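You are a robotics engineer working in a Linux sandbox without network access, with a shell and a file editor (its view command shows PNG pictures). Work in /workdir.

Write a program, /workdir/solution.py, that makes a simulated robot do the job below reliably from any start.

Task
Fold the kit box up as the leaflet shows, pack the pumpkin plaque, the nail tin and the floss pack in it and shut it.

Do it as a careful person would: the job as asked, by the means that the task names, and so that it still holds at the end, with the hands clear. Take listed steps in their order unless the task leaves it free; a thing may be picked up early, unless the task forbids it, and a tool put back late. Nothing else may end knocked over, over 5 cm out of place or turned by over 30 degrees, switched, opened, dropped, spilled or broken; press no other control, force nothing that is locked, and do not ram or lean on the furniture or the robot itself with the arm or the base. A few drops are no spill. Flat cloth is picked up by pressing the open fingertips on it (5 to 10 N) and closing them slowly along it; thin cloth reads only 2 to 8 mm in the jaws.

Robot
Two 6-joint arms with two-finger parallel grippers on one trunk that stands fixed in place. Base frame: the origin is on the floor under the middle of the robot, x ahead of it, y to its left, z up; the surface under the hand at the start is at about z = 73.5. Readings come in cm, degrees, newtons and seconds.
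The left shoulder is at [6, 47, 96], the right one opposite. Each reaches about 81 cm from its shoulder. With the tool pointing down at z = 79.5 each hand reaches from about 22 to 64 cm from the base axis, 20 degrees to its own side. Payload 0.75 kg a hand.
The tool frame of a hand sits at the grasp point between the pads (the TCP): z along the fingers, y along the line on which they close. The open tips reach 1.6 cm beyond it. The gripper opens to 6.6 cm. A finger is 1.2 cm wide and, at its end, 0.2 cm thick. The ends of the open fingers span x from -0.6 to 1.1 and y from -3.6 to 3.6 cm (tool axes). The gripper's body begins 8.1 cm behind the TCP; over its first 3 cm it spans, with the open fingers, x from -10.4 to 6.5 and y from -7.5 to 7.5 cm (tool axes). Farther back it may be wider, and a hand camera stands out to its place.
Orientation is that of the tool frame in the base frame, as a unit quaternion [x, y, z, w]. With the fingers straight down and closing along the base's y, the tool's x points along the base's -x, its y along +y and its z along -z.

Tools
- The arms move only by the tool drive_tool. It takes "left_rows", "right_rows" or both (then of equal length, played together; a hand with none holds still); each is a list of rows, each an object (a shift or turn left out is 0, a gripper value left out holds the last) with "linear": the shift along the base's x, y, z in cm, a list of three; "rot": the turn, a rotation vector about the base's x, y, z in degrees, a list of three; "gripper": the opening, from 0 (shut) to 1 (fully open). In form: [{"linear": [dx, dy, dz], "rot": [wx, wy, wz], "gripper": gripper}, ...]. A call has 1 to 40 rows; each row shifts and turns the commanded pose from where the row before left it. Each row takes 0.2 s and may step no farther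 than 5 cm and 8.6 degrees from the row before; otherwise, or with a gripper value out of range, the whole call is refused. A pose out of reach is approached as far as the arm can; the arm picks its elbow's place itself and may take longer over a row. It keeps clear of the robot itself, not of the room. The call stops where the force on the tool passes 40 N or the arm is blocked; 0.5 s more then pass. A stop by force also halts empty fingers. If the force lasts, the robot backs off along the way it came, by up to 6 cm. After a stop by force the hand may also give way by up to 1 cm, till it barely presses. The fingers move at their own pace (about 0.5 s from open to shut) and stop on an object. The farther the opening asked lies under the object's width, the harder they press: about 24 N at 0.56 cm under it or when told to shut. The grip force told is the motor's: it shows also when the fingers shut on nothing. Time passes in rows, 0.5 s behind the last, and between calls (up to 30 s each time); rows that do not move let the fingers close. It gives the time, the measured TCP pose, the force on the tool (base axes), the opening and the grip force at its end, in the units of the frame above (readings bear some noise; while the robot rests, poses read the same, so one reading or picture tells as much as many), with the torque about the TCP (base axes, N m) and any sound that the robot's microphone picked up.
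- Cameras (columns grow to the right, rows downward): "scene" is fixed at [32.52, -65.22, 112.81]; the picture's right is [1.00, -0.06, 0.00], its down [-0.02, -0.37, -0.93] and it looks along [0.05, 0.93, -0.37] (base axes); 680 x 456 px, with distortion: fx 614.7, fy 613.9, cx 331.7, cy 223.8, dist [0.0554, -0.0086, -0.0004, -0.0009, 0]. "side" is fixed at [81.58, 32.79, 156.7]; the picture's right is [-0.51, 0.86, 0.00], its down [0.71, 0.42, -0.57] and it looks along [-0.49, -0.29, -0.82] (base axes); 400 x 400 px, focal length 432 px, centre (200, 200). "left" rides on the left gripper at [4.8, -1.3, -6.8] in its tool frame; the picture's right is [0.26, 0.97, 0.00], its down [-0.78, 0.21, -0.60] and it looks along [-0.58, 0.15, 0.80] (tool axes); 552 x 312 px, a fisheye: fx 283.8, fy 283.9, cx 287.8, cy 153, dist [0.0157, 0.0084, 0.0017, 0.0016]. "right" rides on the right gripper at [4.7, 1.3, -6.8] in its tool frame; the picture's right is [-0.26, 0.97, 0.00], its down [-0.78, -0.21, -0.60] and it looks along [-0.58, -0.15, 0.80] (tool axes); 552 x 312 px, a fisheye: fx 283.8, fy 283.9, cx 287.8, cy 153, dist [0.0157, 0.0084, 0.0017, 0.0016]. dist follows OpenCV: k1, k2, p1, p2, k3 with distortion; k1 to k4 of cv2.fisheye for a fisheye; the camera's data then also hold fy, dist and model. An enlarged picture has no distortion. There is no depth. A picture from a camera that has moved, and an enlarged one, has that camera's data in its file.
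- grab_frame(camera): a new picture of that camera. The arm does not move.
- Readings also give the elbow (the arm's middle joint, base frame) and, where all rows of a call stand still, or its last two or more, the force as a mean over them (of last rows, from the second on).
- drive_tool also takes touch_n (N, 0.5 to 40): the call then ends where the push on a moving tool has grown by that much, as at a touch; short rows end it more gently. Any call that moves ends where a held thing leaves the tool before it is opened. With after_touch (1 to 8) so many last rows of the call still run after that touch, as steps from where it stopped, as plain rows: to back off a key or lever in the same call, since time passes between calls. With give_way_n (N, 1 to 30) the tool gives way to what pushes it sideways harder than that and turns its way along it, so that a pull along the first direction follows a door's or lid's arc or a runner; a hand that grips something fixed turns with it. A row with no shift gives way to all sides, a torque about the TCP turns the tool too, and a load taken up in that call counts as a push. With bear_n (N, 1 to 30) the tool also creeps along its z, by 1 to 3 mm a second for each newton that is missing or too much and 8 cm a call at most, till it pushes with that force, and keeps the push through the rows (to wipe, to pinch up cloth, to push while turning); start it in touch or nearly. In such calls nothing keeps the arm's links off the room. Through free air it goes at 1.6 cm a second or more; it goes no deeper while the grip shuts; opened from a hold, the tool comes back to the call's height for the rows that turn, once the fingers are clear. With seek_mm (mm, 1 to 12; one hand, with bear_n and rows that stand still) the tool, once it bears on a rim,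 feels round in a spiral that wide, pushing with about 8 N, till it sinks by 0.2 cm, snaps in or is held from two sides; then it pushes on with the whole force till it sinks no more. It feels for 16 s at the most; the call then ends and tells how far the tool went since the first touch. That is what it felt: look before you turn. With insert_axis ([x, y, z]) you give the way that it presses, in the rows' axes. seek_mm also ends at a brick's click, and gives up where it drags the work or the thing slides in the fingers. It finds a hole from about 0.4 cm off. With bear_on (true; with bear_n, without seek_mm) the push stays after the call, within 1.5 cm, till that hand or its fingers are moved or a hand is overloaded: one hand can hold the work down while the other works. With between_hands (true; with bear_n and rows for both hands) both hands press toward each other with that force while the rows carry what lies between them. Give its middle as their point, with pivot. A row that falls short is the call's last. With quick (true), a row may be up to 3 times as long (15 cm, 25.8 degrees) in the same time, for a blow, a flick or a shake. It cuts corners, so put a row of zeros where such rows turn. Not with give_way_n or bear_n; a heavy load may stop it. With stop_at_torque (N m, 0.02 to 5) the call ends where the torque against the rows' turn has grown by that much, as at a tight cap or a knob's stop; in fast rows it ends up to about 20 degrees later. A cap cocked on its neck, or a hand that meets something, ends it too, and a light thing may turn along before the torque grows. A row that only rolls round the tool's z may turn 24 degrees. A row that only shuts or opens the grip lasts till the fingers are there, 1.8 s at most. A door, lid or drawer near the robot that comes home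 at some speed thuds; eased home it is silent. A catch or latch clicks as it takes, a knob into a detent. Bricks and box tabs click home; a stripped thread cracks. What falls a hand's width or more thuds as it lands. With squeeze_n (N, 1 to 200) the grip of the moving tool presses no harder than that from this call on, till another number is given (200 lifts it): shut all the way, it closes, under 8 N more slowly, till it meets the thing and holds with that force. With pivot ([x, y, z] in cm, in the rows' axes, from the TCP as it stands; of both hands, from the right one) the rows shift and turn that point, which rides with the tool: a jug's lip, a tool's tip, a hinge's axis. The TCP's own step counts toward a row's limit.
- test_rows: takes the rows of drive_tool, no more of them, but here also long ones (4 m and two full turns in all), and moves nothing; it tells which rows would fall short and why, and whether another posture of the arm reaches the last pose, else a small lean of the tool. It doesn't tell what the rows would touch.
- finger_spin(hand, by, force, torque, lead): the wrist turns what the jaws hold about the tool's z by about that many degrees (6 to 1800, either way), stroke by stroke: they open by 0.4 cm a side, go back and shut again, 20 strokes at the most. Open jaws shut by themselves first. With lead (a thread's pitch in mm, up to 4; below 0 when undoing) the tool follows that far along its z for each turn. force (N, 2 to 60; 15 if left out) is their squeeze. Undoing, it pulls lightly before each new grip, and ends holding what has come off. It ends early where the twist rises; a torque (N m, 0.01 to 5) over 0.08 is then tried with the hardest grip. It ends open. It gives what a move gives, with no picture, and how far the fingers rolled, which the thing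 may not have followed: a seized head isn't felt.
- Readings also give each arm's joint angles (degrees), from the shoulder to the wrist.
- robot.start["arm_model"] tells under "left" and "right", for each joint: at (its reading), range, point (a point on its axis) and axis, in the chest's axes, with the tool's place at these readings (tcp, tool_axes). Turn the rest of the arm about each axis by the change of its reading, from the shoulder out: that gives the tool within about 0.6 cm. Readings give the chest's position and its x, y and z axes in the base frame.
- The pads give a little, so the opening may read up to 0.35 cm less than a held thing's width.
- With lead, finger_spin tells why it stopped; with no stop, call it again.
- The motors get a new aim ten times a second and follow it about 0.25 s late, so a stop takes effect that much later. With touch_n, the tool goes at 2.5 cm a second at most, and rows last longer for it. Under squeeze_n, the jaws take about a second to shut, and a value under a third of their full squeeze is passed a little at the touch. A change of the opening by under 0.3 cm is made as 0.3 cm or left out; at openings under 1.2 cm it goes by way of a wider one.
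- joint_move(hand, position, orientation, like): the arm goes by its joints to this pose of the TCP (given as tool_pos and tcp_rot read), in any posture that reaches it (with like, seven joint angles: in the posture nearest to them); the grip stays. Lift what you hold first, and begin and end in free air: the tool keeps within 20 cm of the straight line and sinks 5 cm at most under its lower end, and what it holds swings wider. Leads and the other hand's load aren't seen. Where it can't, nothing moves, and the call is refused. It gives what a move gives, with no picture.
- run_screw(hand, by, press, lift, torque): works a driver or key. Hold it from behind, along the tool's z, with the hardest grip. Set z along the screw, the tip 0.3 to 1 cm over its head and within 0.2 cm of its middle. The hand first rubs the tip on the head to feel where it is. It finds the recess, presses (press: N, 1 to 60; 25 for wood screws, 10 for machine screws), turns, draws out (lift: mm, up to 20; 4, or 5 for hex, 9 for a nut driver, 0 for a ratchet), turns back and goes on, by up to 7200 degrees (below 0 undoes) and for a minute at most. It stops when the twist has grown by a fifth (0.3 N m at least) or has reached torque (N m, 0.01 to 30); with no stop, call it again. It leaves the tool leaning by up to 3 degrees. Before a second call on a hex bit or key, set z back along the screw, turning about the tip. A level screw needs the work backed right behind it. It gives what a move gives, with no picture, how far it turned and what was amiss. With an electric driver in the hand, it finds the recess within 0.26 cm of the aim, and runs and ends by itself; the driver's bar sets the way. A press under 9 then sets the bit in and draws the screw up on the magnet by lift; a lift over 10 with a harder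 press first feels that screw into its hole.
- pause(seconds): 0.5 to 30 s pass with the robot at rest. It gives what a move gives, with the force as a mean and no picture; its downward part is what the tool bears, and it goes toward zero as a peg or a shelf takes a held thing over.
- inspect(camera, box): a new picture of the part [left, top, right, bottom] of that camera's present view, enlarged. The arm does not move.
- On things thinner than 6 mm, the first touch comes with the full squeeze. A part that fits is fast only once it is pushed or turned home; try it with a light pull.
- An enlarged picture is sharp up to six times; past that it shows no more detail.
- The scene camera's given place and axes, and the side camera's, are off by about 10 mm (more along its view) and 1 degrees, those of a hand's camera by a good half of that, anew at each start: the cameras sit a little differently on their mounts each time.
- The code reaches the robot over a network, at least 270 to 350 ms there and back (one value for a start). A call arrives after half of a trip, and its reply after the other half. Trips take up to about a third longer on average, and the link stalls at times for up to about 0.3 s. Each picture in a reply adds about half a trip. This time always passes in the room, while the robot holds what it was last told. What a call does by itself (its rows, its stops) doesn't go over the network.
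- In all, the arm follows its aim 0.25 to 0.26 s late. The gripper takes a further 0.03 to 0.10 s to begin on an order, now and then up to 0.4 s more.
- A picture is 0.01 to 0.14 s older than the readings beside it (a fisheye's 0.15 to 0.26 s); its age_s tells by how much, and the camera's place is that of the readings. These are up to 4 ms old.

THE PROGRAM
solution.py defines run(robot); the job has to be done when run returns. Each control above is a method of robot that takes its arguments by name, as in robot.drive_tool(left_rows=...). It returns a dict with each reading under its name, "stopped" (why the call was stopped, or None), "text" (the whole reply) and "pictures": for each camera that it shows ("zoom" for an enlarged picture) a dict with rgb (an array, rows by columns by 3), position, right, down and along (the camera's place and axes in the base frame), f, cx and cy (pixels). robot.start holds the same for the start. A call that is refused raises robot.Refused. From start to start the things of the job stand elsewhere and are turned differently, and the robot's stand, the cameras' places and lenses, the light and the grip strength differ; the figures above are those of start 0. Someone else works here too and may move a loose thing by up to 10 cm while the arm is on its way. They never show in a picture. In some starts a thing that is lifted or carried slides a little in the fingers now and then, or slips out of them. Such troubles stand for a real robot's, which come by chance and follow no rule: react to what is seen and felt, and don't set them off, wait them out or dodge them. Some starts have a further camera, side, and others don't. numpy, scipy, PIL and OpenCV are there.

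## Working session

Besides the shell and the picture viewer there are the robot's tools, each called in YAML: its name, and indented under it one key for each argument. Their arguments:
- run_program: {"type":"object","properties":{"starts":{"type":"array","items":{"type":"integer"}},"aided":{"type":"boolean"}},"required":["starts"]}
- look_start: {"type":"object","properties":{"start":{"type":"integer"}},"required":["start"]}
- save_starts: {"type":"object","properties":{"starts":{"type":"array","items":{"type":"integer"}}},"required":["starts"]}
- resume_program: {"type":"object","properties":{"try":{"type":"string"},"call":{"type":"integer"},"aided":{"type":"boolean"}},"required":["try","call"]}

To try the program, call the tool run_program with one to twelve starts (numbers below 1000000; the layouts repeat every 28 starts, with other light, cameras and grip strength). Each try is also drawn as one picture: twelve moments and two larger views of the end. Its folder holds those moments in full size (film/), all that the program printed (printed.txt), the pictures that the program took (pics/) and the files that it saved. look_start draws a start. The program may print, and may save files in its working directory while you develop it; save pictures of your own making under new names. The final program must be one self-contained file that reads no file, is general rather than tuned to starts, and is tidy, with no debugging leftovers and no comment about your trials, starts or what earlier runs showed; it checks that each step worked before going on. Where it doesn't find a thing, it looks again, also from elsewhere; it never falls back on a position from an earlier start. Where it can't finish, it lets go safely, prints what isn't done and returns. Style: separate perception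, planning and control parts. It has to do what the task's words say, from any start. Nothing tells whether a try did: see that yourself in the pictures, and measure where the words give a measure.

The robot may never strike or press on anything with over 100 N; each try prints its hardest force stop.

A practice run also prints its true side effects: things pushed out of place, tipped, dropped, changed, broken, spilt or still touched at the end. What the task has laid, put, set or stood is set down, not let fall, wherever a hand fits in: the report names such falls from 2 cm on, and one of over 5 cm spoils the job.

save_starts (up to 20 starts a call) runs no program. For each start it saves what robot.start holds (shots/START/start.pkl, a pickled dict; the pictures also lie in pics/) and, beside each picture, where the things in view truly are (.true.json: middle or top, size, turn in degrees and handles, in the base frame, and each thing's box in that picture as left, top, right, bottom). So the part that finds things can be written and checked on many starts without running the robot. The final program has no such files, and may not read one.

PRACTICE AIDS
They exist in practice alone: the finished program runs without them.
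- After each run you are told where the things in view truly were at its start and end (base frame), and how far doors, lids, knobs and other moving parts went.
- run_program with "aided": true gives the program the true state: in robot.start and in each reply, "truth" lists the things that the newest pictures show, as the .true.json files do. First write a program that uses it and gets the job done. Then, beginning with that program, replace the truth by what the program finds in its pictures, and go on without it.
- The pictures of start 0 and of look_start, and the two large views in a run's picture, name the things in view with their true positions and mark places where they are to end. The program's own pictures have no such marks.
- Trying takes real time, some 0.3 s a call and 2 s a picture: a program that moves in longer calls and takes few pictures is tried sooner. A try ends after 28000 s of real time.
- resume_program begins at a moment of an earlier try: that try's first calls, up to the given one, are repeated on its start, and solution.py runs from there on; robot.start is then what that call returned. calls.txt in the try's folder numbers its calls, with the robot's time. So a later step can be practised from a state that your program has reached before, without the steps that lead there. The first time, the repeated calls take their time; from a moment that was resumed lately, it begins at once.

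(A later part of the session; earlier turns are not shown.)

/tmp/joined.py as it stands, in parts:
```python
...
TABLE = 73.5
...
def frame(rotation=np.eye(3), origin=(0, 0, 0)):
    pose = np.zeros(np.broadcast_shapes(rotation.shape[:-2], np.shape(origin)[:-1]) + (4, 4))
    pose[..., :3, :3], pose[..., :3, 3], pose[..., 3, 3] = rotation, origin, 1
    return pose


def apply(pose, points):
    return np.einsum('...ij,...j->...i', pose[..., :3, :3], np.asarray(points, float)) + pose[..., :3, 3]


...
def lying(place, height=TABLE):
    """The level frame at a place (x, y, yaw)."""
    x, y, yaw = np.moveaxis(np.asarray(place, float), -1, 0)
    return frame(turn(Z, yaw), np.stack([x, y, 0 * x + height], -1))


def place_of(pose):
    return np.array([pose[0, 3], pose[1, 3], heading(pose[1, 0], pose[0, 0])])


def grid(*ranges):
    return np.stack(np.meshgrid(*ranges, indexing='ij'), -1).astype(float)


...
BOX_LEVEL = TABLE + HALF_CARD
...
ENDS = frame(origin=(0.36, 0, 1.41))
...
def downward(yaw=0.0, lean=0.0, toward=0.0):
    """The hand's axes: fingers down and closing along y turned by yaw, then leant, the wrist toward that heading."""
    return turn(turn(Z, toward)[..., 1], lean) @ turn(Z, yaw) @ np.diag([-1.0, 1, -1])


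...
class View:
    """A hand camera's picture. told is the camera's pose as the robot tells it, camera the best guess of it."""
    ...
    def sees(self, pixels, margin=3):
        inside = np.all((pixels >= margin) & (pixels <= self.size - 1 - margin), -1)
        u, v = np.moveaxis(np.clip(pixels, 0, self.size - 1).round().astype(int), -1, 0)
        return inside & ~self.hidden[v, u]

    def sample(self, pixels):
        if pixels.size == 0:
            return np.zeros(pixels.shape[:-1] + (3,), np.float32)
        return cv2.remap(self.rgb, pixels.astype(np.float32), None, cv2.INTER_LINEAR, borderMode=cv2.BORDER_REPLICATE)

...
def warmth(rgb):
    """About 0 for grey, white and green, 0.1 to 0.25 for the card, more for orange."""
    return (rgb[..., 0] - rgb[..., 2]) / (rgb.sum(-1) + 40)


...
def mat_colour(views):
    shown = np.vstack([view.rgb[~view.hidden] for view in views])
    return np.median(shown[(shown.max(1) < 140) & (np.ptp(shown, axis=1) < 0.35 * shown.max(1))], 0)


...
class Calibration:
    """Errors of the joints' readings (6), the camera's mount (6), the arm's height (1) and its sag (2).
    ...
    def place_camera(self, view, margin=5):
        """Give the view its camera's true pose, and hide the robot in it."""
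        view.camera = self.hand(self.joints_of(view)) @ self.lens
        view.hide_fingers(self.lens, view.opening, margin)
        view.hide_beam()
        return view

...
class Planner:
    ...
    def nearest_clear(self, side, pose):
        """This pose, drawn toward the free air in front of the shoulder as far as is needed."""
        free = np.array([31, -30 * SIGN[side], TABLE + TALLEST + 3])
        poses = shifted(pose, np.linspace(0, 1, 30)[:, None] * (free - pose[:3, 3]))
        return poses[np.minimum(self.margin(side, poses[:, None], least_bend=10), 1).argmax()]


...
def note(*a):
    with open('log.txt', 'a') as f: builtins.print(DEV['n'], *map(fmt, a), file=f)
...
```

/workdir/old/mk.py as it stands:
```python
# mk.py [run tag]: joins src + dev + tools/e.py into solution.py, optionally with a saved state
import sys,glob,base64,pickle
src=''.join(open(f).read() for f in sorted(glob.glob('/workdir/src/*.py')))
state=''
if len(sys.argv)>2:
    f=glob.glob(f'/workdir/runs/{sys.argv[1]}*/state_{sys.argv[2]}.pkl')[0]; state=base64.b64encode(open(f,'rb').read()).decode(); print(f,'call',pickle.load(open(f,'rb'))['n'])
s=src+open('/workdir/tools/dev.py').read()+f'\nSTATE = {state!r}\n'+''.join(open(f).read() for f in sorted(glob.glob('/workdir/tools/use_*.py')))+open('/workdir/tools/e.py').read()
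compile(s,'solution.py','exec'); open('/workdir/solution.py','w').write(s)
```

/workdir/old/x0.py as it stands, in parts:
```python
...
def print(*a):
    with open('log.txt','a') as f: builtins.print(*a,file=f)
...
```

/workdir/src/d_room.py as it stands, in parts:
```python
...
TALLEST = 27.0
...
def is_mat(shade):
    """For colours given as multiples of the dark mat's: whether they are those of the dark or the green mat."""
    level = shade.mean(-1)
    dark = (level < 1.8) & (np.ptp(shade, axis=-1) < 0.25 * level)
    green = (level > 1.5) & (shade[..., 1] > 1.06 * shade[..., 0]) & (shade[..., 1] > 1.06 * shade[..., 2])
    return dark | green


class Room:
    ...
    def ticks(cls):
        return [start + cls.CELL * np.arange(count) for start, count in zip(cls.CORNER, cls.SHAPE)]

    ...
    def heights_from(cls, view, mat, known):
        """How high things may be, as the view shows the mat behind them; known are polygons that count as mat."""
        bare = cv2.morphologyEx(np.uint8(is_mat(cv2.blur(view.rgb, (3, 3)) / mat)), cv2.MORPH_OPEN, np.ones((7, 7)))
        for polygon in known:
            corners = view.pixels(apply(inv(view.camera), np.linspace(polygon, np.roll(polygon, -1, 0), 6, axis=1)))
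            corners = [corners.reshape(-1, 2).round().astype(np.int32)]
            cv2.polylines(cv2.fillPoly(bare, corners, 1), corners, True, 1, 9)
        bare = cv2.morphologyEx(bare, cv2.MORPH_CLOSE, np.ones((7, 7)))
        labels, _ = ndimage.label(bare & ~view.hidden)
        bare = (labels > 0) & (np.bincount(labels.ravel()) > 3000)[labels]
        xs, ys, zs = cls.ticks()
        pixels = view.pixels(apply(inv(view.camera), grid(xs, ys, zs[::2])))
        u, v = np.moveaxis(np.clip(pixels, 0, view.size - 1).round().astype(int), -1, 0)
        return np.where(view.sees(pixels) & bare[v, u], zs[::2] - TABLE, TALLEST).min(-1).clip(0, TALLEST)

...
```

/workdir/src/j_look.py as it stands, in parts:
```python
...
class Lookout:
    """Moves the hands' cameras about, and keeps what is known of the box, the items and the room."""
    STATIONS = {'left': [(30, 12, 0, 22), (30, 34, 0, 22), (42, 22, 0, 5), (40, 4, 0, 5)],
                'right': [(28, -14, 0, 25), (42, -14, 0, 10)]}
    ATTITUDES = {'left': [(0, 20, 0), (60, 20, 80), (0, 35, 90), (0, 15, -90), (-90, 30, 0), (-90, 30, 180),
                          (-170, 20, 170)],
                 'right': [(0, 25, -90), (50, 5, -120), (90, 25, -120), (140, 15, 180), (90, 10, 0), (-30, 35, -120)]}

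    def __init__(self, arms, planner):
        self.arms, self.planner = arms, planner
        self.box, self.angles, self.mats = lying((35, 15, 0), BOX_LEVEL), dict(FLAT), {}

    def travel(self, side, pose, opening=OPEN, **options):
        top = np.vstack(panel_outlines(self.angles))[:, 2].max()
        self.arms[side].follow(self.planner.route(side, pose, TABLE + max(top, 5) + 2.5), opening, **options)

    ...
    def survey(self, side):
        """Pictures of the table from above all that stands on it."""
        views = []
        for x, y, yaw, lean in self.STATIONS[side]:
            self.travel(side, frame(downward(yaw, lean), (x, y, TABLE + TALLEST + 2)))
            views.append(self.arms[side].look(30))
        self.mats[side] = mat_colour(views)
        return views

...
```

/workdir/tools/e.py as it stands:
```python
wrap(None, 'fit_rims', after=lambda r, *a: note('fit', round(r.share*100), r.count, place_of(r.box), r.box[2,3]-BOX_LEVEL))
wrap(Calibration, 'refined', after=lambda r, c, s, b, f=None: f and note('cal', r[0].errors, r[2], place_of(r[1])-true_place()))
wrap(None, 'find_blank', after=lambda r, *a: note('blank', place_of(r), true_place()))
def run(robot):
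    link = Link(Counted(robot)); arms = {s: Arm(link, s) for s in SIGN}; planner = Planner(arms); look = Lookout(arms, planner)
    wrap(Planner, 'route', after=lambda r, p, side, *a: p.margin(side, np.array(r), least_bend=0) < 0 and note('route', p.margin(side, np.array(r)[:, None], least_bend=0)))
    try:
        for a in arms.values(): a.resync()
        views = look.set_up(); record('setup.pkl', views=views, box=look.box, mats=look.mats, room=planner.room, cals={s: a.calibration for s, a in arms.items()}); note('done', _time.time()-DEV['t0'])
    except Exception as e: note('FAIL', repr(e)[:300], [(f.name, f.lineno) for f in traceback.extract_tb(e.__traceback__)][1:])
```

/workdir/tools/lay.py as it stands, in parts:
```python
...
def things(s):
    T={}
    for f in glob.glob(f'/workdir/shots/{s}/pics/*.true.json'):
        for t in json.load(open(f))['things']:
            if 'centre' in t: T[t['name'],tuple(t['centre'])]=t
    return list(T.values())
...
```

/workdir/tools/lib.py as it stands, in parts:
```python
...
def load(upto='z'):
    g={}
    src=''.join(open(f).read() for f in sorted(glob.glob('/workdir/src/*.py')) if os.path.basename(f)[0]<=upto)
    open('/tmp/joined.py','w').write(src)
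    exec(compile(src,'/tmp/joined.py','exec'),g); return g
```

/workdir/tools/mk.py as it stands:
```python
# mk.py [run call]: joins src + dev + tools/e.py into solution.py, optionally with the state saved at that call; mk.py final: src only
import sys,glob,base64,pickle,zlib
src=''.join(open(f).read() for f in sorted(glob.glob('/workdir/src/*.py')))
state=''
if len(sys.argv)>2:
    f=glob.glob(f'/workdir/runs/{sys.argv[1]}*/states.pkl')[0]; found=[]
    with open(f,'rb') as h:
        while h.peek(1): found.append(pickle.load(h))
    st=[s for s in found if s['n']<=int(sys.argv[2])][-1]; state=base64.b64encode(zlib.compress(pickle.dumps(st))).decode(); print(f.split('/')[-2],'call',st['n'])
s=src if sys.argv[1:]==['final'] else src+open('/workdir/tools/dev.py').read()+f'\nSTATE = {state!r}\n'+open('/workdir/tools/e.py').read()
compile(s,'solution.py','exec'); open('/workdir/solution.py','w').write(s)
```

View /workdir/pics/m.png

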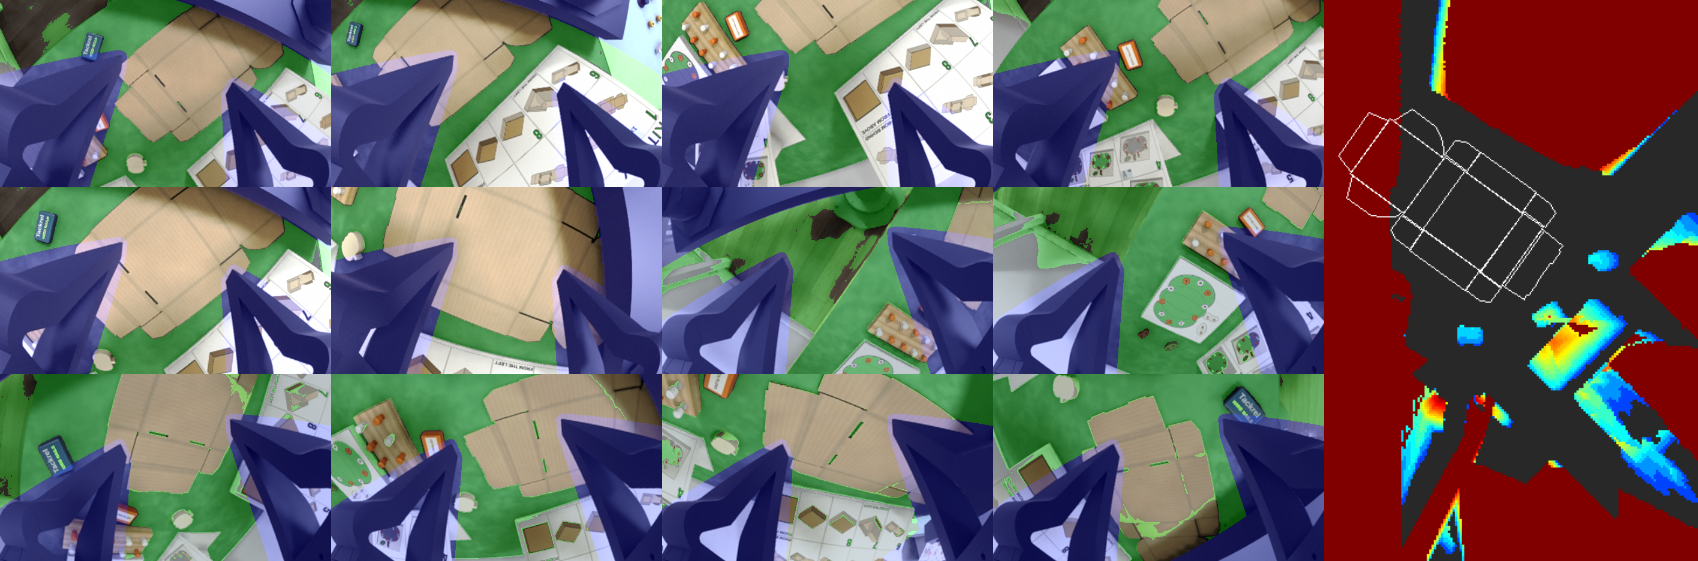

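```bash
cd /workdir; python3 - <<'EOF'
p='/workdir/src/j_look.py'; s=open(p).read()
s=s.replace("self.travel(side, frame(downward(yaw, lean), (x, y, TABLE + TALLEST + 2)))","self.travel(side, self.planner.nearest_clear(side, frame(downward(yaw, lean), (x, y, TABLE + TALLEST + 2))))")
s=s.replace("(42, 22, 0, 5), (40, 4, 0, 5)]","(42, 24, 0, 0), (42, 4, 0, -8)]").replace("[(28, -14, 0, 25), (42, -14, 0, 10)]","[(28, -12, 0, 20), (42, -10, 0, 0)]")
open(p,'w').write(s)
p='/workdir/src/d_room.py'; s=open(p).read()
s=s.replace('''        xs, ys, zs = cls.ticks()
        pixels = view.pixels(apply(inv(view.camera), grid(xs, ys, zs[::2])))
''','''        levels = np.array([0, 1, 2, 3, 4, 5, 6, 8, 10, 13, 16, 20])
        pixels = view.pixels(apply(inv(view.camera), grid(*cls.ticks()[:2], TABLE + levels)))
''').replace("zs[::2] - TABLE, TALLEST).min(-1).clip(0, TALLEST)","levels, TALLEST).min(-1)").replace("dark = (level < 1.8)","dark = (level < 1.45)")
open(p,'w').write(s)
p='/workdir/tools/e.py'; s=open(p).read()
s=s.replace("note('fit', round(r.share*100), r.count, place_of(r.box), r.box[2,3]-BOX_LEVEL)","r.share<.9 and note('fit', round(r.share*100), r.count, place_of(r.box), r.box[2,3]-BOX_LEVEL)")
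open(p,'w').write(s)
EOF
python3 tools/mk.py
```

```text
(no output)
```

run_program:
  starts: [0,2,6,10,11,19]
  aided: true

```text
start 0: the program ran to its end; ended at 114 s after 43 calls; force stops 0; side effects: none; picture: runs/083_start0/film.png
truly, at the start (base frame, cm): kit box middle [43.6, 11.3, 73.6], turned -8.0 degrees; pumpkin plaque middle [51.8, -13.0, 74.3], turned 15.0 degrees; kit box inside top [43.7, 11.5, 73.8], turned -8.0 degrees; nail tin middle [25.9, -10.8, 74.3], turned -17.0 degrees; floss pack middle [38.0, -11.8, 74.3], turned -117.0 degrees; string pin middle [38.8, -18.6, 75.9], turned -90.0 degrees; string pin middle [34.8, -18.6, 75.9], turned -90.0 degrees; string pin middle [42.8, -18.6, 75.9], turned -90.0 degrees; string pin middle [38.8, -23.4, 75.9], turned -90.0 degrees; string pin middle [30.8, -18.6, 75.9], turned -90.0 degrees; string pin middle [34.8, -23.4, 75.9], turned -90.0 degrees; string pin middle [42.8, -23.4, 75.9], turned -90.0 degrees; string pin middle [30.8, -23.4, 75.9], turned -90.0 degrees; string pin middle [26.8, -18.6, 75.9], turned -90.0 degrees; pin holder middle [34.8, -21.0, 74.5], turned -90.0 degrees; string pin middle [26.8, -23.4, 75.9], turned -90.0 degrees
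truly, at the end (base frame, cm): kit box middle [43.6, 11.3, 73.6], turned -8.0 degrees; pumpkin plaque middle [51.8, -13.0, 74.3], turned 15.0 degrees; kit box inside top [43.7, 11.5, 73.8], turned -8.0 degrees; nail tin middle [25.9, -10.8, 74.3], turned -17.0 degrees; floss pack middle [38.0, -11.8, 74.3], turned -117.0 degrees; string-art panel middle [36.8, -39.0, 74.9], turned -90.0 degrees; stem cutout middle [30.5, -56.4, 74.1], turned -20.0 degrees; kit box left lid wing middle [37.2, 32.8, 73.6], turned to 0.0 degrees (shut 90.0, open 0.0); string pin middle [26.8, -23.4, 75.9], turned -90.0 degrees; string pin middle [30.8, -23.4, 75.9], turned -90.0 degrees; string pin middle [34.8, -23.4, 75.9], turned -90.0 degrees; leaf cutout middle [40.8, -57.0, 74.1], turned 70.0 degrees; string pin middle [38.8, -23.4, 75.9], turned -90.0 degrees; kit box left back ear middle [34.8, 22.8, 73.6], turned to 0.0 degrees (shut 90.0, open 0.0); kit box lid flap middle [47.6, 40.5, 73.6], turned to 0.0 degrees (shut 90.0, open 0.0); string pin middle [26.8, -18.6, 75.9], turned -90.0 degrees
truly, parts that move: kit box left side turns from 90 (shut) to 0 (open) degrees: -0 at the start, -0 to -0 on the way, -0 at the end; kit box left back ear turns from 90 (shut) to 0 (open) degrees: 0 at the start, 0 to 0 on the way, 0 at the end; kit box left front ear turns from 90 (shut) to 0 (open) degrees: -0 at the start, -0 to -0 on the way, -0 at the end; kit box back wall turns from 90 (shut) to 0 (open) degrees: -0 at the start, -0 to -0 on the way, -0 at the end; kit box front wall turns from 90 (shut) to 0 (open) degrees: -0 at the start, -0 to -0 on the way, -0 at the end; kit box wall top turns from 90 (shut) to 0 (open) degrees: -0 at the start, -0 to -0 on the way, -0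 at the end; kit box left lid wing turns from 90 (shut) to 0 (open) degrees: 0 at the start, 0 to 0 on the way, 0 at the end; kit box lid turns from 90 (shut) to 0 (open) degrees: 0 at the start, 0 to 0 on the way, 0 at the end

start 2: the program ran to its end; ended at 60 s after 25 calls; force stops 0; side effects: none; picture: runs/083_start2/film.png
truly, at the start (base frame, cm): kit box middle [27.4, 20.8, 73.6], turned -24.0 degrees; pumpkin plaque middle [52.1, -2.0, 74.3], turned 14.0 degrees; kit box inside top [27.5, 20.9, 73.8], turned -24.0 degrees; nail tin middle [28.7, -1.3, 74.3], turned 21.0 degrees; floss pack middle [42.6, 1.7, 74.3], turned -144.0 degrees; leaflet middle [62.6, 27.8, 86.8], turned -88.0 degrees; kit box right lid wing middle [44.1, 35.8, 73.6], turned to 0.0 degrees (shut 90.0, open 0.0); kit box right back ear middle [40.9, 26.0, 73.6], turned to 0.0 degrees (shut 90.0, open 0.0); kit box lid middle [35.5, 39.2, 73.6], turned to 0.0 degrees (shut 90.0, open 0.0); kit box lid flap middle [39.3, 47.7, 73.6], turned to 0.0 degrees (shut 90.0, open 0.0); kit box back wall middle [31.5, 30.2, 73.6], turned to -0.0 degrees (shut 90.0, open 0.0); string pin middle [26.8, -13.6, 75.9], turned -90.0 degrees; string pin middle [30.8, -13.6, 75.9], turned -90.0 degrees; string pin middle [34.8, -13.6, 75.9], turned -90.0 degrees; string pin middle [38.8, -13.6, 75.9], turned -90.0 degrees; string pin middle [26.8, -18.4, 75.9], turned -90.0 degrees
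truly, at the end (base frame, cm): kit box middle [27.4, 20.8, 73.6], turned -24.0 degrees; pumpkin plaque middle [52.1, -2.0, 74.3], turned 14.0 degrees; kit box inside top [27.5, 20.9, 73.8], turned -24.0 degrees; nail tin middle [28.7, -1.3, 74.3], turned 21.0 degrees; floss pack middle [42.6, 1.7, 74.3], turned -144.0 degrees; leaflet middle [62.6, 27.8, 86.8], turned -88.0 degrees; kit box right back ear middle [40.9, 26.0, 73.6], turned to 0.0 degrees (shut 90.0, open 0.0); kit box right lid wing middle [44.1, 35.8, 73.6], turned to 0.0 degrees (shut 90.0, open 0.0); kit box right side middle [36.8, 16.6, 73.6], turned to -0.0 degrees (shut 90.0, open 0.0); kit box lid middle [35.5, 39.2, 73.6], turned to 0.0 degrees (shut 90.0, open 0.0); kit box back wall middle [31.5, 30.2, 73.6], turned to -0.0 degrees (shut 90.0, open 0.0); kit box lid flap middle [39.3, 47.7, 73.6], turned to 0.0 degrees (shut 90.0, open 0.0); stem cutout middle [30.5, -51.4, 74.1], turned -20.0 degrees; string-art panel middle [36.8, -34.0, 74.9], turned -90.0 degrees; kit box right front ear middle [32.7, 7.2, 73.6], turned to -0.0 degrees (shut 90.0, open 0.0); leaf cutout middle [40.8, -52.0, 74.1], turned 70.0 degrees
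truly, parts that move: kit box right lid wing turns from 90 (shut) to 0 (open) degrees: 0 at the start, 0 to 0 on the way, 0 at the end; kit box right back ear turns from 90 (shut) to 0 (open) degrees: 0 at the start, 0 to 0 on the way, 0 at the end; kit box lid turns from 90 (shut) to 0 (open) degrees: 0 at the start, 0 to 0 on the way, 0 at the end; kit box lid flap turns from 90 (shut) to 0 (open) degrees: 0 at the start, 0 to 0 on the way, 0 at the end; kit box back wall turns from 90 (shut) to 0 (open) degrees: -0 at the start, -0 to -0 on the way, -0 at the end; kit box right side turns from 90 (shut) to 0 (open) degrees: -0 at the start, -0 to -0 on the way, -0 at the end; kit box left lid wing turns from 90 (shut) to 0 (open) degrees: 0 at the start, 0 to 0 on the way, 0 at the end; kit box right front ear turns from 90 (shut) to 0 (open) degrees: -0 at the start, -0 to -0 on the way, -0 at the end

start 6: the program ran to its end; ended at 120 s after 43 calls; force stops 0; side effects: none; picture: runs/083_start6/film.png
truly, at the start (base frame, cm): kit box middle [34.5, 17.0, 73.6], turned 38.0 degrees; pumpkin plaque middle [57.9, 3.8, 74.3], turned 91.0 degrees; kit box inside top [34.4, 17.1, 73.8], turned 38.0 degrees; nail tin middle [43.9, -14.5, 74.3], turned 2.0 degrees; floss pack middle [48.7, -4.0, 74.3], turned 42.0 degrees; string pin middle [53.3, -15.4, 75.9], turned -45.0 degrees; kit box right side middle [42.6, 23.3, 73.6], turned to -0.0 degrees (shut 90.0, open 0.0); string pin middle [56.1, -12.6, 75.9], turned -45.0 degrees; kit box front wall middle [40.9, 8.8, 73.6], turned to -0.0 degrees (shut 90.0, open 0.0); kit box back wall middle [28.1, 25.1, 73.6], turned to -0.0 degrees (shut 90.0, open 0.0); string pin middle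 [56.7, -18.8, 75.9], turned -45.0 degrees; kit box right front ear middle [48.9, 15.3, 73.6], turned to -0.0 degrees (shut 90.0, open 0.0); string pin middle [59.0, -9.8, 75.9], turned -45.0 degrees; kit box right back ear middle [36.3, 31.4, 73.6], turned to 0.0 degrees (shut 90.0, open 0.0); kit box left front ear middle [32.7, 2.5, 73.6], turned to -0.0 degrees (shut 90.0, open 0.0); kit box wall top middle [42.7, 6.5, 73.6], turned to -0.0 degrees (shut 90.0, open 0.0)
truly, at the end (base frame, cm): kit box middle [34.5, 17.0, 73.6], turned 38.0 degrees; pumpkin plaque middle [57.9, 3.8, 74.3], turned 91.0 degrees; kit box inside top [34.4, 17.1, 73.8], turned 38.0 degrees; nail tin middle [43.9, -14.5, 74.3], turned 2.0 degrees; floss pack middle [48.7, -4.0, 74.3], turned 42.0 degrees; kit box right lid wing middle [29.1, 38.8, 73.6], turned to 0.0 degrees (shut 90.0, open 0.0); kit box lid middle [22.1, 32.8, 73.6], turned to 0.0 degrees (shut 90.0, open 0.0); kit box lid flap middle [16.3, 40.1, 73.6], turned to 0.0 degrees (shut 90.0, open 0.0); kit box right back ear middle [36.3, 31.4, 73.6], turned to 0.0 degrees (shut 90.0, open 0.0); kit box back wall middle [28.1, 25.1, 73.6], turned to -0.0 degrees (shut 90.0, open 0.0); kit box left lid wing middle [14.6, 27.4, 73.6], turned to 0.0 degrees (shut 90.0, open 0.0); leaflet middle [58.2, 39.9, 86.8], turned -59.0 degrees; kit box right side middle [42.6, 23.3, 73.6], turned to -0.0 degrees (shut 90.0, open 0.0); kit box left back ear middle [20.1, 18.7, 73.6], turned to 0.0 degrees (shut 90.0, open 0.0); kit box left side middle [26.4, 10.6, 73.6], turned to -0.0 degrees (shut 90.0, open 0.0)
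truly, parts that move: kit box right side turns from 90 (shut) to 0 (open) degrees: -0 at the start, -0 to -0 on the way, -0 at the end; kit box front wall turns from 90 (shut) to 0 (open) degrees: -0 at the start, -0 to -0 on the way, -0 at the end; kit box back wall turns from 90 (shut) to 0 (open) degrees: -0 at the start, -0 to -0 on the way, -0 at the end; kit box right front ear turns from 90 (shut) to 0 (open) degrees: -0 at the start, -0 to -0 on the way, -0 at the end; kit box right back ear turns from 90 (shut) to 0 (open) degrees: 0 at the start, 0 to 0 on the way, 0 at the end; kit box left front ear turns from 90 (shut) to 0 (open) degrees: -0 at the start, -0 to -0 on the way, -0 at the end; kit box wall top turns from 90 (shut) to 0 (open) degrees: -0 at the start, -0 to -0 on the way, -0 at the end; kit box left side turns from 90 (shut) to 0 (open) degrees: -0 at the start, -0 to -0 on the way, -0 at the end

start 10: the program ran to its end; ended at 129 s after 43 calls; force stops 0; side effects: none; picture: runs/083_start10/film.png
truly, at the start (base frame, cm): kit box middle [32.1, 24.4, 73.6], turned 9.0 degrees; pumpkin plaque middle [46.7, -0.9, 74.3], turned 80.0 degrees; kit box inside top [32.1, 24.6, 73.8], turned 9.0 degrees; nail tin middle [21.8, -2.1, 74.3], turned 7.0 degrees; floss pack middle [31.1, -0.2, 74.3], turned -157.0 degrees; string pin middle [26.8, -8.6, 75.9], turned -90.0 degrees; string pin middle [30.8, -8.6, 75.9], turned -90.0 degrees; string pin middle [34.8, -8.6, 75.9], turned -90.0 degrees; string pin middle [26.8, -13.4, 75.9], turned -90.0 degrees; string pin middle [30.8, -13.4, 75.9], turned -90.0 degrees; string pin middle [38.8, -8.6, 75.9], turned -90.0 degrees; string pin middle [34.8, -13.4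, 75.9], turned -90.0 degrees; string pin middle [38.8, -13.4, 75.9], turned -90.0 degrees; string pin middle [42.8, -8.6, 75.9], turned -90.0 degrees; pin holder middle [34.8, -11.0, 74.5], turned -90.0 degrees; kit box back wall middle [30.6, 34.6, 73.6], turned to -0.0 degrees (shut 90.0, open 0.0)
truly, at the end (base frame, cm): kit box middle [32.1, 24.4, 73.6], turned 9.0 degrees; pumpkin plaque middle [46.7, -0.9, 74.3], turned 80.0 degrees; kit box inside top [32.1, 24.6, 73.8], turned 9.0 degrees; nail tin middle [21.8, -2.1, 74.3], turned 7.0 degrees; floss pack middle [31.1, -0.2, 74.3], turned -157.0 degrees; stem cutout middle [30.5, -46.4, 74.1], turned -20.0 degrees; kit box lid middle [29.1, 44.3, 73.6], turned to 0.0 degrees (shut 90.0, open 0.0); kit box back wall middle [30.6, 34.6, 73.6], turned to -0.0 degrees (shut 90.0, open 0.0); kit box left lid wing middle [19.9, 43.3, 73.6], turned to 0.0 degrees (shut 90.0, open 0.0); kit box left back ear middle [20.4, 33.0, 73.6], turned to 0.0 degrees (shut 90.0, open 0.0); kit box right lid wing middle [38.2, 46.0, 73.6], turned to 0.0 degrees (shut 90.0, open 0.0); kit box lid flap middle [27.7, 53.6, 73.6], turned to 0.0 degrees (shut 90.0, open 0.0); leaf cutout middle [40.8, -47.0, 74.1], turned 70.0 degrees; kit box right back ear middle [40.8, 36.1, 73.6], turned to 0.0 degrees (shut 90.0, open 0.0); string-art panel middle [36.8, -29.0, 74.9], turned -90.0 degrees; kit box left side middle [21.9, 22.9, 73.6], turned to -0.0 degrees (shut 90.0, open 0.0)
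truly, parts that move: kit box back wall turns from 90 (shut) to 0 (open) degrees: -0 at the start, -0 to -0 on the way, -0 at the end; kit box right back ear turns from 90 (shut) to 0 (open) degrees: 0 at the start, 0 to 0 on the way, 0 at the end; kit box right side turns from 90 (shut) to 0 (open) degrees: -0 at the start, -0 to -0 on the way, -0 at the end; kit box left back ear turns from 90 (shut) to 0 (open) degrees: 0 at the start, 0 to 0 on the way, 0 at the end; kit box left side turns from 90 (shut) to 0 (open) degrees: -0 at the start, -0 to -0 on the way, -0 at the end; kit box lid turns from 90 (shut) to 0 (open) degrees: 0 at the start, 0 to 0 on the way, 0 at the end; kit box front wall turns from 90 (shut) to 0 (open) degrees: -0 at the start, -0 to -0 on the way, -0 at the end; kit box right lid wing turns from 90 (shut) to 0 (open) degrees: 0 at the start, 0 to 0 on the way, 0 at the end

start 11: the program ran to its end; ended at 117 s after 43 calls; force stops 0; side effects: none; picture: runs/083_start11/film.png
truly, at the start (base frame, cm): kit box middle [26.6, 12.5, 73.6], turned -19.0 degrees; pumpkin plaque middle [49.6, -9.9, 74.3], turned -47.0 degrees; kit box inside top [26.6, 12.6, 73.8], turned -19.0 degrees; nail tin middle [28.3, -13.3, 74.3], turned -1.0 degrees; floss pack middle [38.7, -10.6, 74.3], turned 24.0 degrees; string pin middle [38.8, -18.6, 75.9], turned -90.0 degrees; string pin middle [34.8, -18.6, 75.9], turned -90.0 degrees; string pin middle [38.8, -23.4, 75.9], turned -90.0 degrees; string pin middle [34.8, -23.4, 75.9], turned -90.0 degrees; string pin middle [42.8, -18.6, 75.9], turned -90.0 degrees; string pin middle [30.8, -18.6, 75.9], turned -90.0 degrees; string pin middle [42.8, -23.4, 75.9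], turned -90.0 degrees; string pin middle [30.8, -23.4, 75.9], turned -90.0 degrees; pin holder middle [34.8, -21.0, 74.5], turned -90.0 degrees; string pin middle [26.8, -18.6, 75.9], turned -90.0 degrees; string pin middle [26.8, -23.4, 75.9], turned -90.0 degrees
truly, at the end (base frame, cm): kit box middle [26.6, 12.5, 73.6], turned -19.0 degrees; pumpkin plaque middle [49.6, -9.9, 74.3], turned -47.0 degrees; kit box inside top [26.6, 12.6, 73.8], turned -19.0 degrees; nail tin middle [28.3, -13.3, 74.3], turned -1.0 degrees; floss pack middle [38.7, -10.6, 74.3], turned 24.0 degrees; kit box left lid wing middle [24.4, 34.8, 73.6], turned to 0.0 degrees (shut 90.0, open 0.0); string-art panel middle [36.8, -39.0, 74.9], turned -90.0 degrees; kit box lid flap middle [36.0, 40.4, 73.6], turned to 0.0 degrees (shut 90.0, open 0.0); kit box lid middle [33.0, 31.6, 73.6], turned to 0.0 degrees (shut 90.0, open 0.0); stem cutout middle [30.5, -56.4, 74.1], turned -20.0 degrees; string pin middle [26.8, -23.4, 75.9], turned -90.0 degrees; string pin middle [30.8, -23.4, 75.9], turned -90.0 degrees; string pin middle [34.8, -23.4, 75.9], turned -90.0 degrees; kit box left back ear middle [20.1, 25.5, 73.6], turned to 0.0 degrees (shut 90.0, open 0.0); string pin middle [38.8, -23.4, 75.9], turned -90.0 degrees; kit box right lid wing middle [41.8, 28.9, 73.6], turned to 0.0 degrees (shut 90.0, open 0.0)
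truly, parts that move: kit box right side turns from 90 (shut) to 0 (open) degrees: -0 at the start, -0 to -0 on the way, -0 at the end; kit box back wall turns from 90 (shut) to 0 (open) degrees: -0 at the start, -0 to -0 on the way, -0 at the end; kit box right back ear turns from 90 (shut) to 0 (open) degrees: 0 at the start, 0 to 0 on the way, 0 at the end; kit box front wall turns from 90 (shut) to 0 (open) degrees: -0 at the start, -0 to -0 on the way, -0 at the end; kit box right front ear turns from 90 (shut) to 0 (open) degrees: -0 at the start, -0 to -0 on the way, -0 at the end; kit box left side turns from 90 (shut) to 0 (open) degrees: -0 at the start, -0 to -0 on the way, -0 at the end; kit box wall top turns from 90 (shut) to 0 (open) degrees: -0 at the start, -0 to -0 on the way, -0 at the end; kit box lid turns from 90 (shut) to 0 (open) degrees: 0 at the start, 0 to 0 on the way, 0 at the end

start 19: the program ran to its end; ended at 115 s after 43 calls; force stops 0; side effects: none; picture: runs/083_start19/film.png
truly, at the start (base frame, cm): kit box middle [39.7, 6.6, 73.6], turned 36.0 degrees; pumpkin plaque middle [42.1, -19.5, 74.3], turned 133.0 degrees; kit box inside top [39.6, 6.7, 73.8], turned 36.0 degrees; nail tin middle [32.7, -18.6, 74.3], turned -26.0 degrees; floss pack middle [57.7, -16.7, 74.3], turned 20.0 degrees; kit box left side middle [31.3, 0.5, 73.6], turned to -0.0 degrees (shut 90.0, open 0.0); kit box back wall middle [33.6, 14.9, 73.6], turned to -0.0 degrees (shut 90.0, open 0.0); kit box left back ear middle [25.3, 8.9, 73.6], turned to 0.0 degrees (shut 90.0, open 0.0); kit box front wall middle [45.7, -1.8, 73.6], turned to -0.0 degrees (shut 90.0, open 0.0); string pin middle [38.8, -28.6, 75.9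], turned -90.0 degrees; string pin middle [42.8, -28.6, 75.9], turned -90.0 degrees; kit box right side middle [48.0, 12.6, 73.6], turned to -0.0 degrees (shut 90.0, open 0.0); kit box left front ear middle [37.3, -7.8, 73.6], turned to -0.0 degrees (shut 90.0, open 0.0); string pin middle [34.8, -28.6, 75.9], turned -90.0 degrees; string pin middle [38.8, -33.4, 75.9], turned -90.0 degrees; string pin middle [42.8, -33.4, 75.9], turned -90.0 degrees
truly, at the end (base frame, cm): kit box middle [39.7, 6.6, 73.6], turned 36.0 degrees; pumpkin plaque middle [42.1, -19.5, 74.3], turned 133.0 degrees; kit box inside top [39.6, 6.7, 73.8], turned 36.0 degrees; nail tin middle [32.7, -18.6, 74.3], turned -26.0 degrees; floss pack middle [57.7, -16.7, 74.3], turned 20.0 degrees; string pin middle [26.8, -33.4, 75.9], turned -90.0 degrees; string pin middle [30.8, -33.4, 75.9], turned -90.0 degrees; string pin middle [34.8, -33.4, 75.9], turned -90.0 degrees; string pin middle [26.8, -28.6, 75.9], turned -90.0 degrees; string pin middle [30.8, -28.6, 75.9], turned -90.0 degrees; string pin middle [38.8, -33.4, 75.9], turned -90.0 degrees; string pin middle [34.8, -28.6, 75.9], turned -90.0 degrees; string-art panel middle [36.8, -49.0, 74.9], turned -90.0 degrees; pin holder middle [34.8, -31.0, 74.5], turned -90.0 degrees; string pin middle [42.8, -33.4, 75.9], turned -90.0 degrees; string pin middle [38.8, -28.6, 75.9], turned -90.0 degrees
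truly, parts that move: kit box left side turns from 90 (shut) to 0 (open) degrees: -0 at the start, -0 to -0 on the way, -0 at the end; kit box back wall turns from 90 (shut) to 0 (open) degrees: -0 at the start, -0 to -0 on the way, -0 at the end; kit box left back ear turns from 90 (shut) to 0 (open) degrees: 0 at the start, 0 to 0 on the way, 0 at the end; kit box front wall turns from 90 (shut) to 0 (open) degrees: -0 at the start, -0 to -0 on the way, -0 at the end; kit box right side turns from 90 (shut) to 0 (open) degrees: -0 at the start, -0 to -0 on the way, -0 at the end; kit box left front ear turns from 90 (shut) to 0 (open) degrees: -0 at the start, -0 to -0 on the way, -0 at the end; kit box right back ear turns from 90 (shut) to 0 (open) degrees: 0 at the start, 0 to 0 on the way, 0 at the end; kit box wall top turns from 90 (shut) to 0 (open) degrees: -0 at the start, -0 to -0 on the way, -0 at the end
```

```bash
cd /workdir; tools/lg 6
```

```text
== 083_start0
11 blank [43.0 10.0 -5.0] [43.6 11.3 -8.0]
25 cal [-0.0 -0.1 -0.2 -3.8 -0.0 -0.7 -0.0 -0.3 -1.3 -0.1 -0.0 -0.5 -0.1 0.1 0.2] [3.0 3.1 2.3 2.2 3.5 1.3 2.6] [0.8 1.4 1.2]
42 cal [-0.0 0.2 -0.6 3.2 -3.0 -0.6 0.3 -0.7 -0.5 -0.1 0.6 -0.3 -0.1 -0.0 0.0] [1.2 1.7 0.6 3.2 4.0 1.0] [0.4 0.9 1.3]
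43 done 91.1
== 083_start10
11 blank [31.0 20.0 10.0] [32.1 24.4 9.0]
25 cal [-0.0 0.2 -0.8 -4.6 1.1 2.3 -0.3 0.3 -0.5 -0.1 0.5 0.5 -0.1 0.2 0.4] [2.8 2.9 2.6 1.3 2.9 2.5 1.5] [0.4 1.3 1.0]
34 route [-0.3 2.1 1.9 0.5 0.5 1.0 0.5 0.5 0.6 0.5 0.8 0.8]
36 route [0.8 0.5 0.7 0.5 0.5 0.7 0.5 0.5 0.7 2.1 -0.2 2.3]
38 route [-0.2 1.0 1.1 0.5 0.5 0.6 0.7 0.5 0.5 0.7 1.3 1.3]
42 cal [-0.0 0.3 -0.1 -2.9 -0.9 2.7 -0.2 0.4 0.6 -0.3 0.5 0.3 0.0 0.1 -0.1] [1.3 1.9 2.4 1.1 3.1 3.0] [1.4 -0.7 -0.9]
43 done 104.0
== 083_start11
11 blank [26.0 11.0 -20.0] [26.6 12.5 -19.0]
25 fit 83 105 [27.3 12.9 -18.6] -0.0
25 cal [-0.0 -0.0 0.3 -3.1 0.0 1.7 -0.1 -0.1 0.0 -0.0 0.6 0.2 -0.2 0.4 -0.3] [2.9 2.2 2.7 4.1 2.5 2.4 1.8] [0.5 0.7 0.5]
32 fit 87 173 [25.5 13.4 -20.4] 0.4
38 fit 79 150 [27.5 11.7 -19.0] -0.2
42 cal [-0.0 0.6 -0.3 -4.8 1.2 1.3 -0.1 0.3 -0.6 -0.6 -0.4 -0.2 -0.1 0.0 0.1] [1.7 1.9 1.1 1.8 2.0 1.9] [0.9 -1.0 -0.6]
43 done 99.2
== 083_start19
11 blank [41.0 6.0 40.0] [39.7 6.6 36.0]
25 cal [0.0 0.2 0.1 -0.8 1.3 -2.1 0.2 -0.1 -0.0 -0.1 -0.0 -0.0 0.0 -0.0 0.0] [2.1 1.2 1.7 2.6 1.6 0.8 2.5] [-0.5 0.4 0.0]
42 cal [-0.0 0.1 -0.3 2.3 1.6 0.6 -0.4 -0.2 0.5 0.1 0.2 -0.3 -0.2 -0.2 0.1] [1.8 1.6 3.0 2.1 1.6 3.6] [-1.1 0.7 0.3]
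43 done 93.5
== 083_start2
11 blank [53.0 22.0 30.0] [27.4 20.8 -24.0]
13 fit 26 69 [54.8 27.3 49.1] -1.0
15 fit 14 27 [49.5 22.9 42.6] 0.2
17 fit 18 41 [58.7 19.0 33.7] -0.7
19 fit 24 56 [52.9 27.3 34.6] -0.5
21 fit 16 44 [52.8 15.9 38.9] -0.4
23 fit 20 72 [57.2 18.3 36.2] -0.3
25 fit 13 31 [52.6 17.3 36.9] 0.4
25 FAIL Trouble('the left camera saw too little of the blank') [('set_up', 948), ('calibrate', 931)]
== 083_start6
11 blank [35.0 17.0 40.0] [34.5 17.0 38.0]
25 cal [-0.0 0.4 0.1 -0.0 -0.3 -0.7 0.4 -0.1 -1.1 -0.3 0.0 0.0 0.0 -0.0 0.0] [2.6 1.6 2.2 2.9 0.8 2.2 2.1] [-0.1 0.1 0.3]
42 cal [-0.0 0.5 -0.6 2.7 -0.2 0.6 -0.1 -0.2 -0.2 -0.4 0.6 0.4 -0.2 -0.2 -0.0] [1.9 1.7 1.5 1.1 2.4 2.5] [-0.8 0.6 1.2]
43 done 101.0
```

```bash
cd /workdir; ls src; cat > /tmp/t3.py <<'EOF'
from lay import things
for s in range(28):
    d=pickle.load(open(f'shots/{s}/start.pkl','rb')); out=[]
    t=[t for t in things(s) if t['name']=='kit box'][0]; box=lying((*t['centre'][:2],t['yaw']),BOX_LEVEL)
    for side in ('left',):
        v=View(d['pictures'][side]); told=frame(Rotation.from_quat(d[side+'_tcp_rot']).as_matrix(),d[side+'_tool_pos'])@ENDS
        Calibration(side,inv(told)@v.told).place_camera(v,30); mat=mat_colour([v])
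        px=v.pixels(apply(inv(v.camera)@box,grid(np.arange(-9,9.),np.arange(-10,22.),[0]).reshape(-1,3))); ok=v.sees(px)
        card=np.median(v.sample(px[ok][None])[0],0) if ok.sum()>20 else np.full(3,np.nan)
        sh=v.rgb[~v.hidden]; w=sh[(sh.min(1)>np.percentile(sh.min(1),93))]; white=np.median(w,0); g=mat.mean()/mat
        print(s,mat.round(),card.round(),white.round(),'warm raw %.2f %.2f'%(warmth(card),warmth(white)),'bal %.2f %.2f'%(warmth(card*g),warmth(white*g)),'lvl %.1f'%(card.mean()/mat.mean()))
EOF
tools/py /tmp/t3.py
```

```text
a_geom.py
b_model.py
b_robot.py
c_view.py
d_fit.py
d_room.py
e_calib.py
f_strokes.py
g_plan.py
h_ctrl.py
j_look.py
0 [110. 111. 111.] [208. 180. 143.] [244. 239. 224.] warm raw 0.11 0.03 bal 0.12 0.03 lvl 1.6
1 [91. 94. 97.] [nan nan nan] [237. 240. 236.] warm raw nan 0.00 bal nan 0.02 lvl nan
2 [89. 78. 71.] [nan nan nan] [241. 216. 192.] warm raw nan 0.07 bal nan 0.00 lvl nan
3 [101. 100.  98.] [217. 182. 146.] [236. 233. 224.] warm raw 0.12 0.02 bal 0.11 0.01 lvl 1.8
4 [102. 106. 114.] [210. 188. 157.] [nan nan nan] warm raw 0.09 nan bal 0.12 nan lvl 1.7
5 [92. 90. 79.] [208. 175. 128.] [231. 229. 202.] warm raw 0.14 0.04 bal 0.10 -0.01 lvl 2.0
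6 [90. 90. 89.] [224. 190. 153.] [247. 247. 242.] warm raw 0.12 0.01 bal 0.11 0.00 lvl 2.1
7 [109. 106. 100.] [236. 199. 156.] [255. 255. 238.] warm raw 0.13 0.02 bal 0.10 -0.01 lvl 1.9
8 [101. 103. 107.] [239. 206. 170.] [255. 255. 255.] warm raw 0.11 0.00 bal 0.12 0.02 lvl 2.0
9 [83. 84. 92.] [196. 171. 145.] [228. 223. 221.] warm raw 0.09 0.01 bal 0.12 0.04 lvl 2.0
10 [83. 90. 97.] [188. 173. 145.] [241. 247. 246.] warm raw 0.08 -0.01 bal 0.13 0.04 lvl 1.9
11 [110. 105. 101.] [253. 215. 168.] [255. 255. 253.] warm raw 0.13 0.00 bal 0.10 -0.02 lvl 2.0
12 [104. 105. 100.] [218. 187. 149.] [244. 245. 242.] warm raw 0.12 0.00 bal 0.11 -0.01 lvl 1.8
13 [55. 57. 59.] [nan nan nan] [246. 247. 242.] warm raw nan 0.01 bal nan 0.03 lvl nan
14 [89. 91. 88.] [217. 191. 150.] [237. 233. 215.] warm raw 0.11 0.03 bal 0.11 0.03 lvl 2.1
15 [77. 71. 69.] [195. 154. 121.] [212. 197. 183.] warm raw 0.15 0.05 bal 0.11 0.01 lvl 2.2
16 [74. 75. 73.] [190. 166. 134.] [205. 205. 196.] warm raw 0.11 0.01 bal 0.10 0.01 lvl 2.2
17 [ 88.  95. 102.] [224. 204. 172.] [253. 255. 255.] warm raw 0.08 -0.00 bal 0.13 0.04 lvl 2.1
18 [66. 63. 60.] [211. 177. 138.] [245. 233. 216.] warm raw 0.13 0.04 bal 0.10 0.01 lvl 2.8
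19 [99. 94. 88.] [206. 172. 135.] [225. 221. 207.] warm raw 0.13 0.03 bal 0.09 -0.01 lvl 1.8
20 [89. 87. 88.] [nan nan nan] [220. 214. 202.] warm raw nan 0.03 bal nan 0.02 lvl nan
21 [95. 93. 93.] [221. 189. 150.] [255. 249. 237.] warm raw 0.12 0.02 bal 0.11 0.02 lvl 2.0
22 [106. 100.  92.] [244. 199. 154.] [255. 255. 240.] warm raw 0.14 0.02 bal 0.10 -0.03 lvl 2.0
23 [98. 91. 86.] [217. 179. 141.] [248. 243. 228.] warm raw 0.13 0.03 bal 0.09 -0.01 lvl 2.0
24 [87. 86. 87.] [215. 186. 151.] [255. 252. 245.] warm raw 0.11 0.01 bal 0.11 0.01 lvl 2.1
25 [104. 100.  93.] [215. 179. 138.] [237. 233. 213.] warm raw 0.14 0.03 bal 0.10 -0.00 lvl 1.8
26 [100.  97.  93.] [228. 191. 150.] [255. 254. 233.] warm raw 0.13 0.03 bal 0.11 0.01 lvl 2.0
27 [78. 81. 75.] [181. 160. 121.] [209. 210. 188.] warm raw 0.12 0.03 bal 0.11 0.02 lvl 2.0
numpy/_core/fromnumeric.py:3860: RuntimeWarning: Mean of empty slice.
  return _methods._mean(a, axis=axis, dtype=dtype,
numpy/_core/_methods.py:136: RuntimeWarning: invalid value encountered in divide
  ret = um.true_divide(
```

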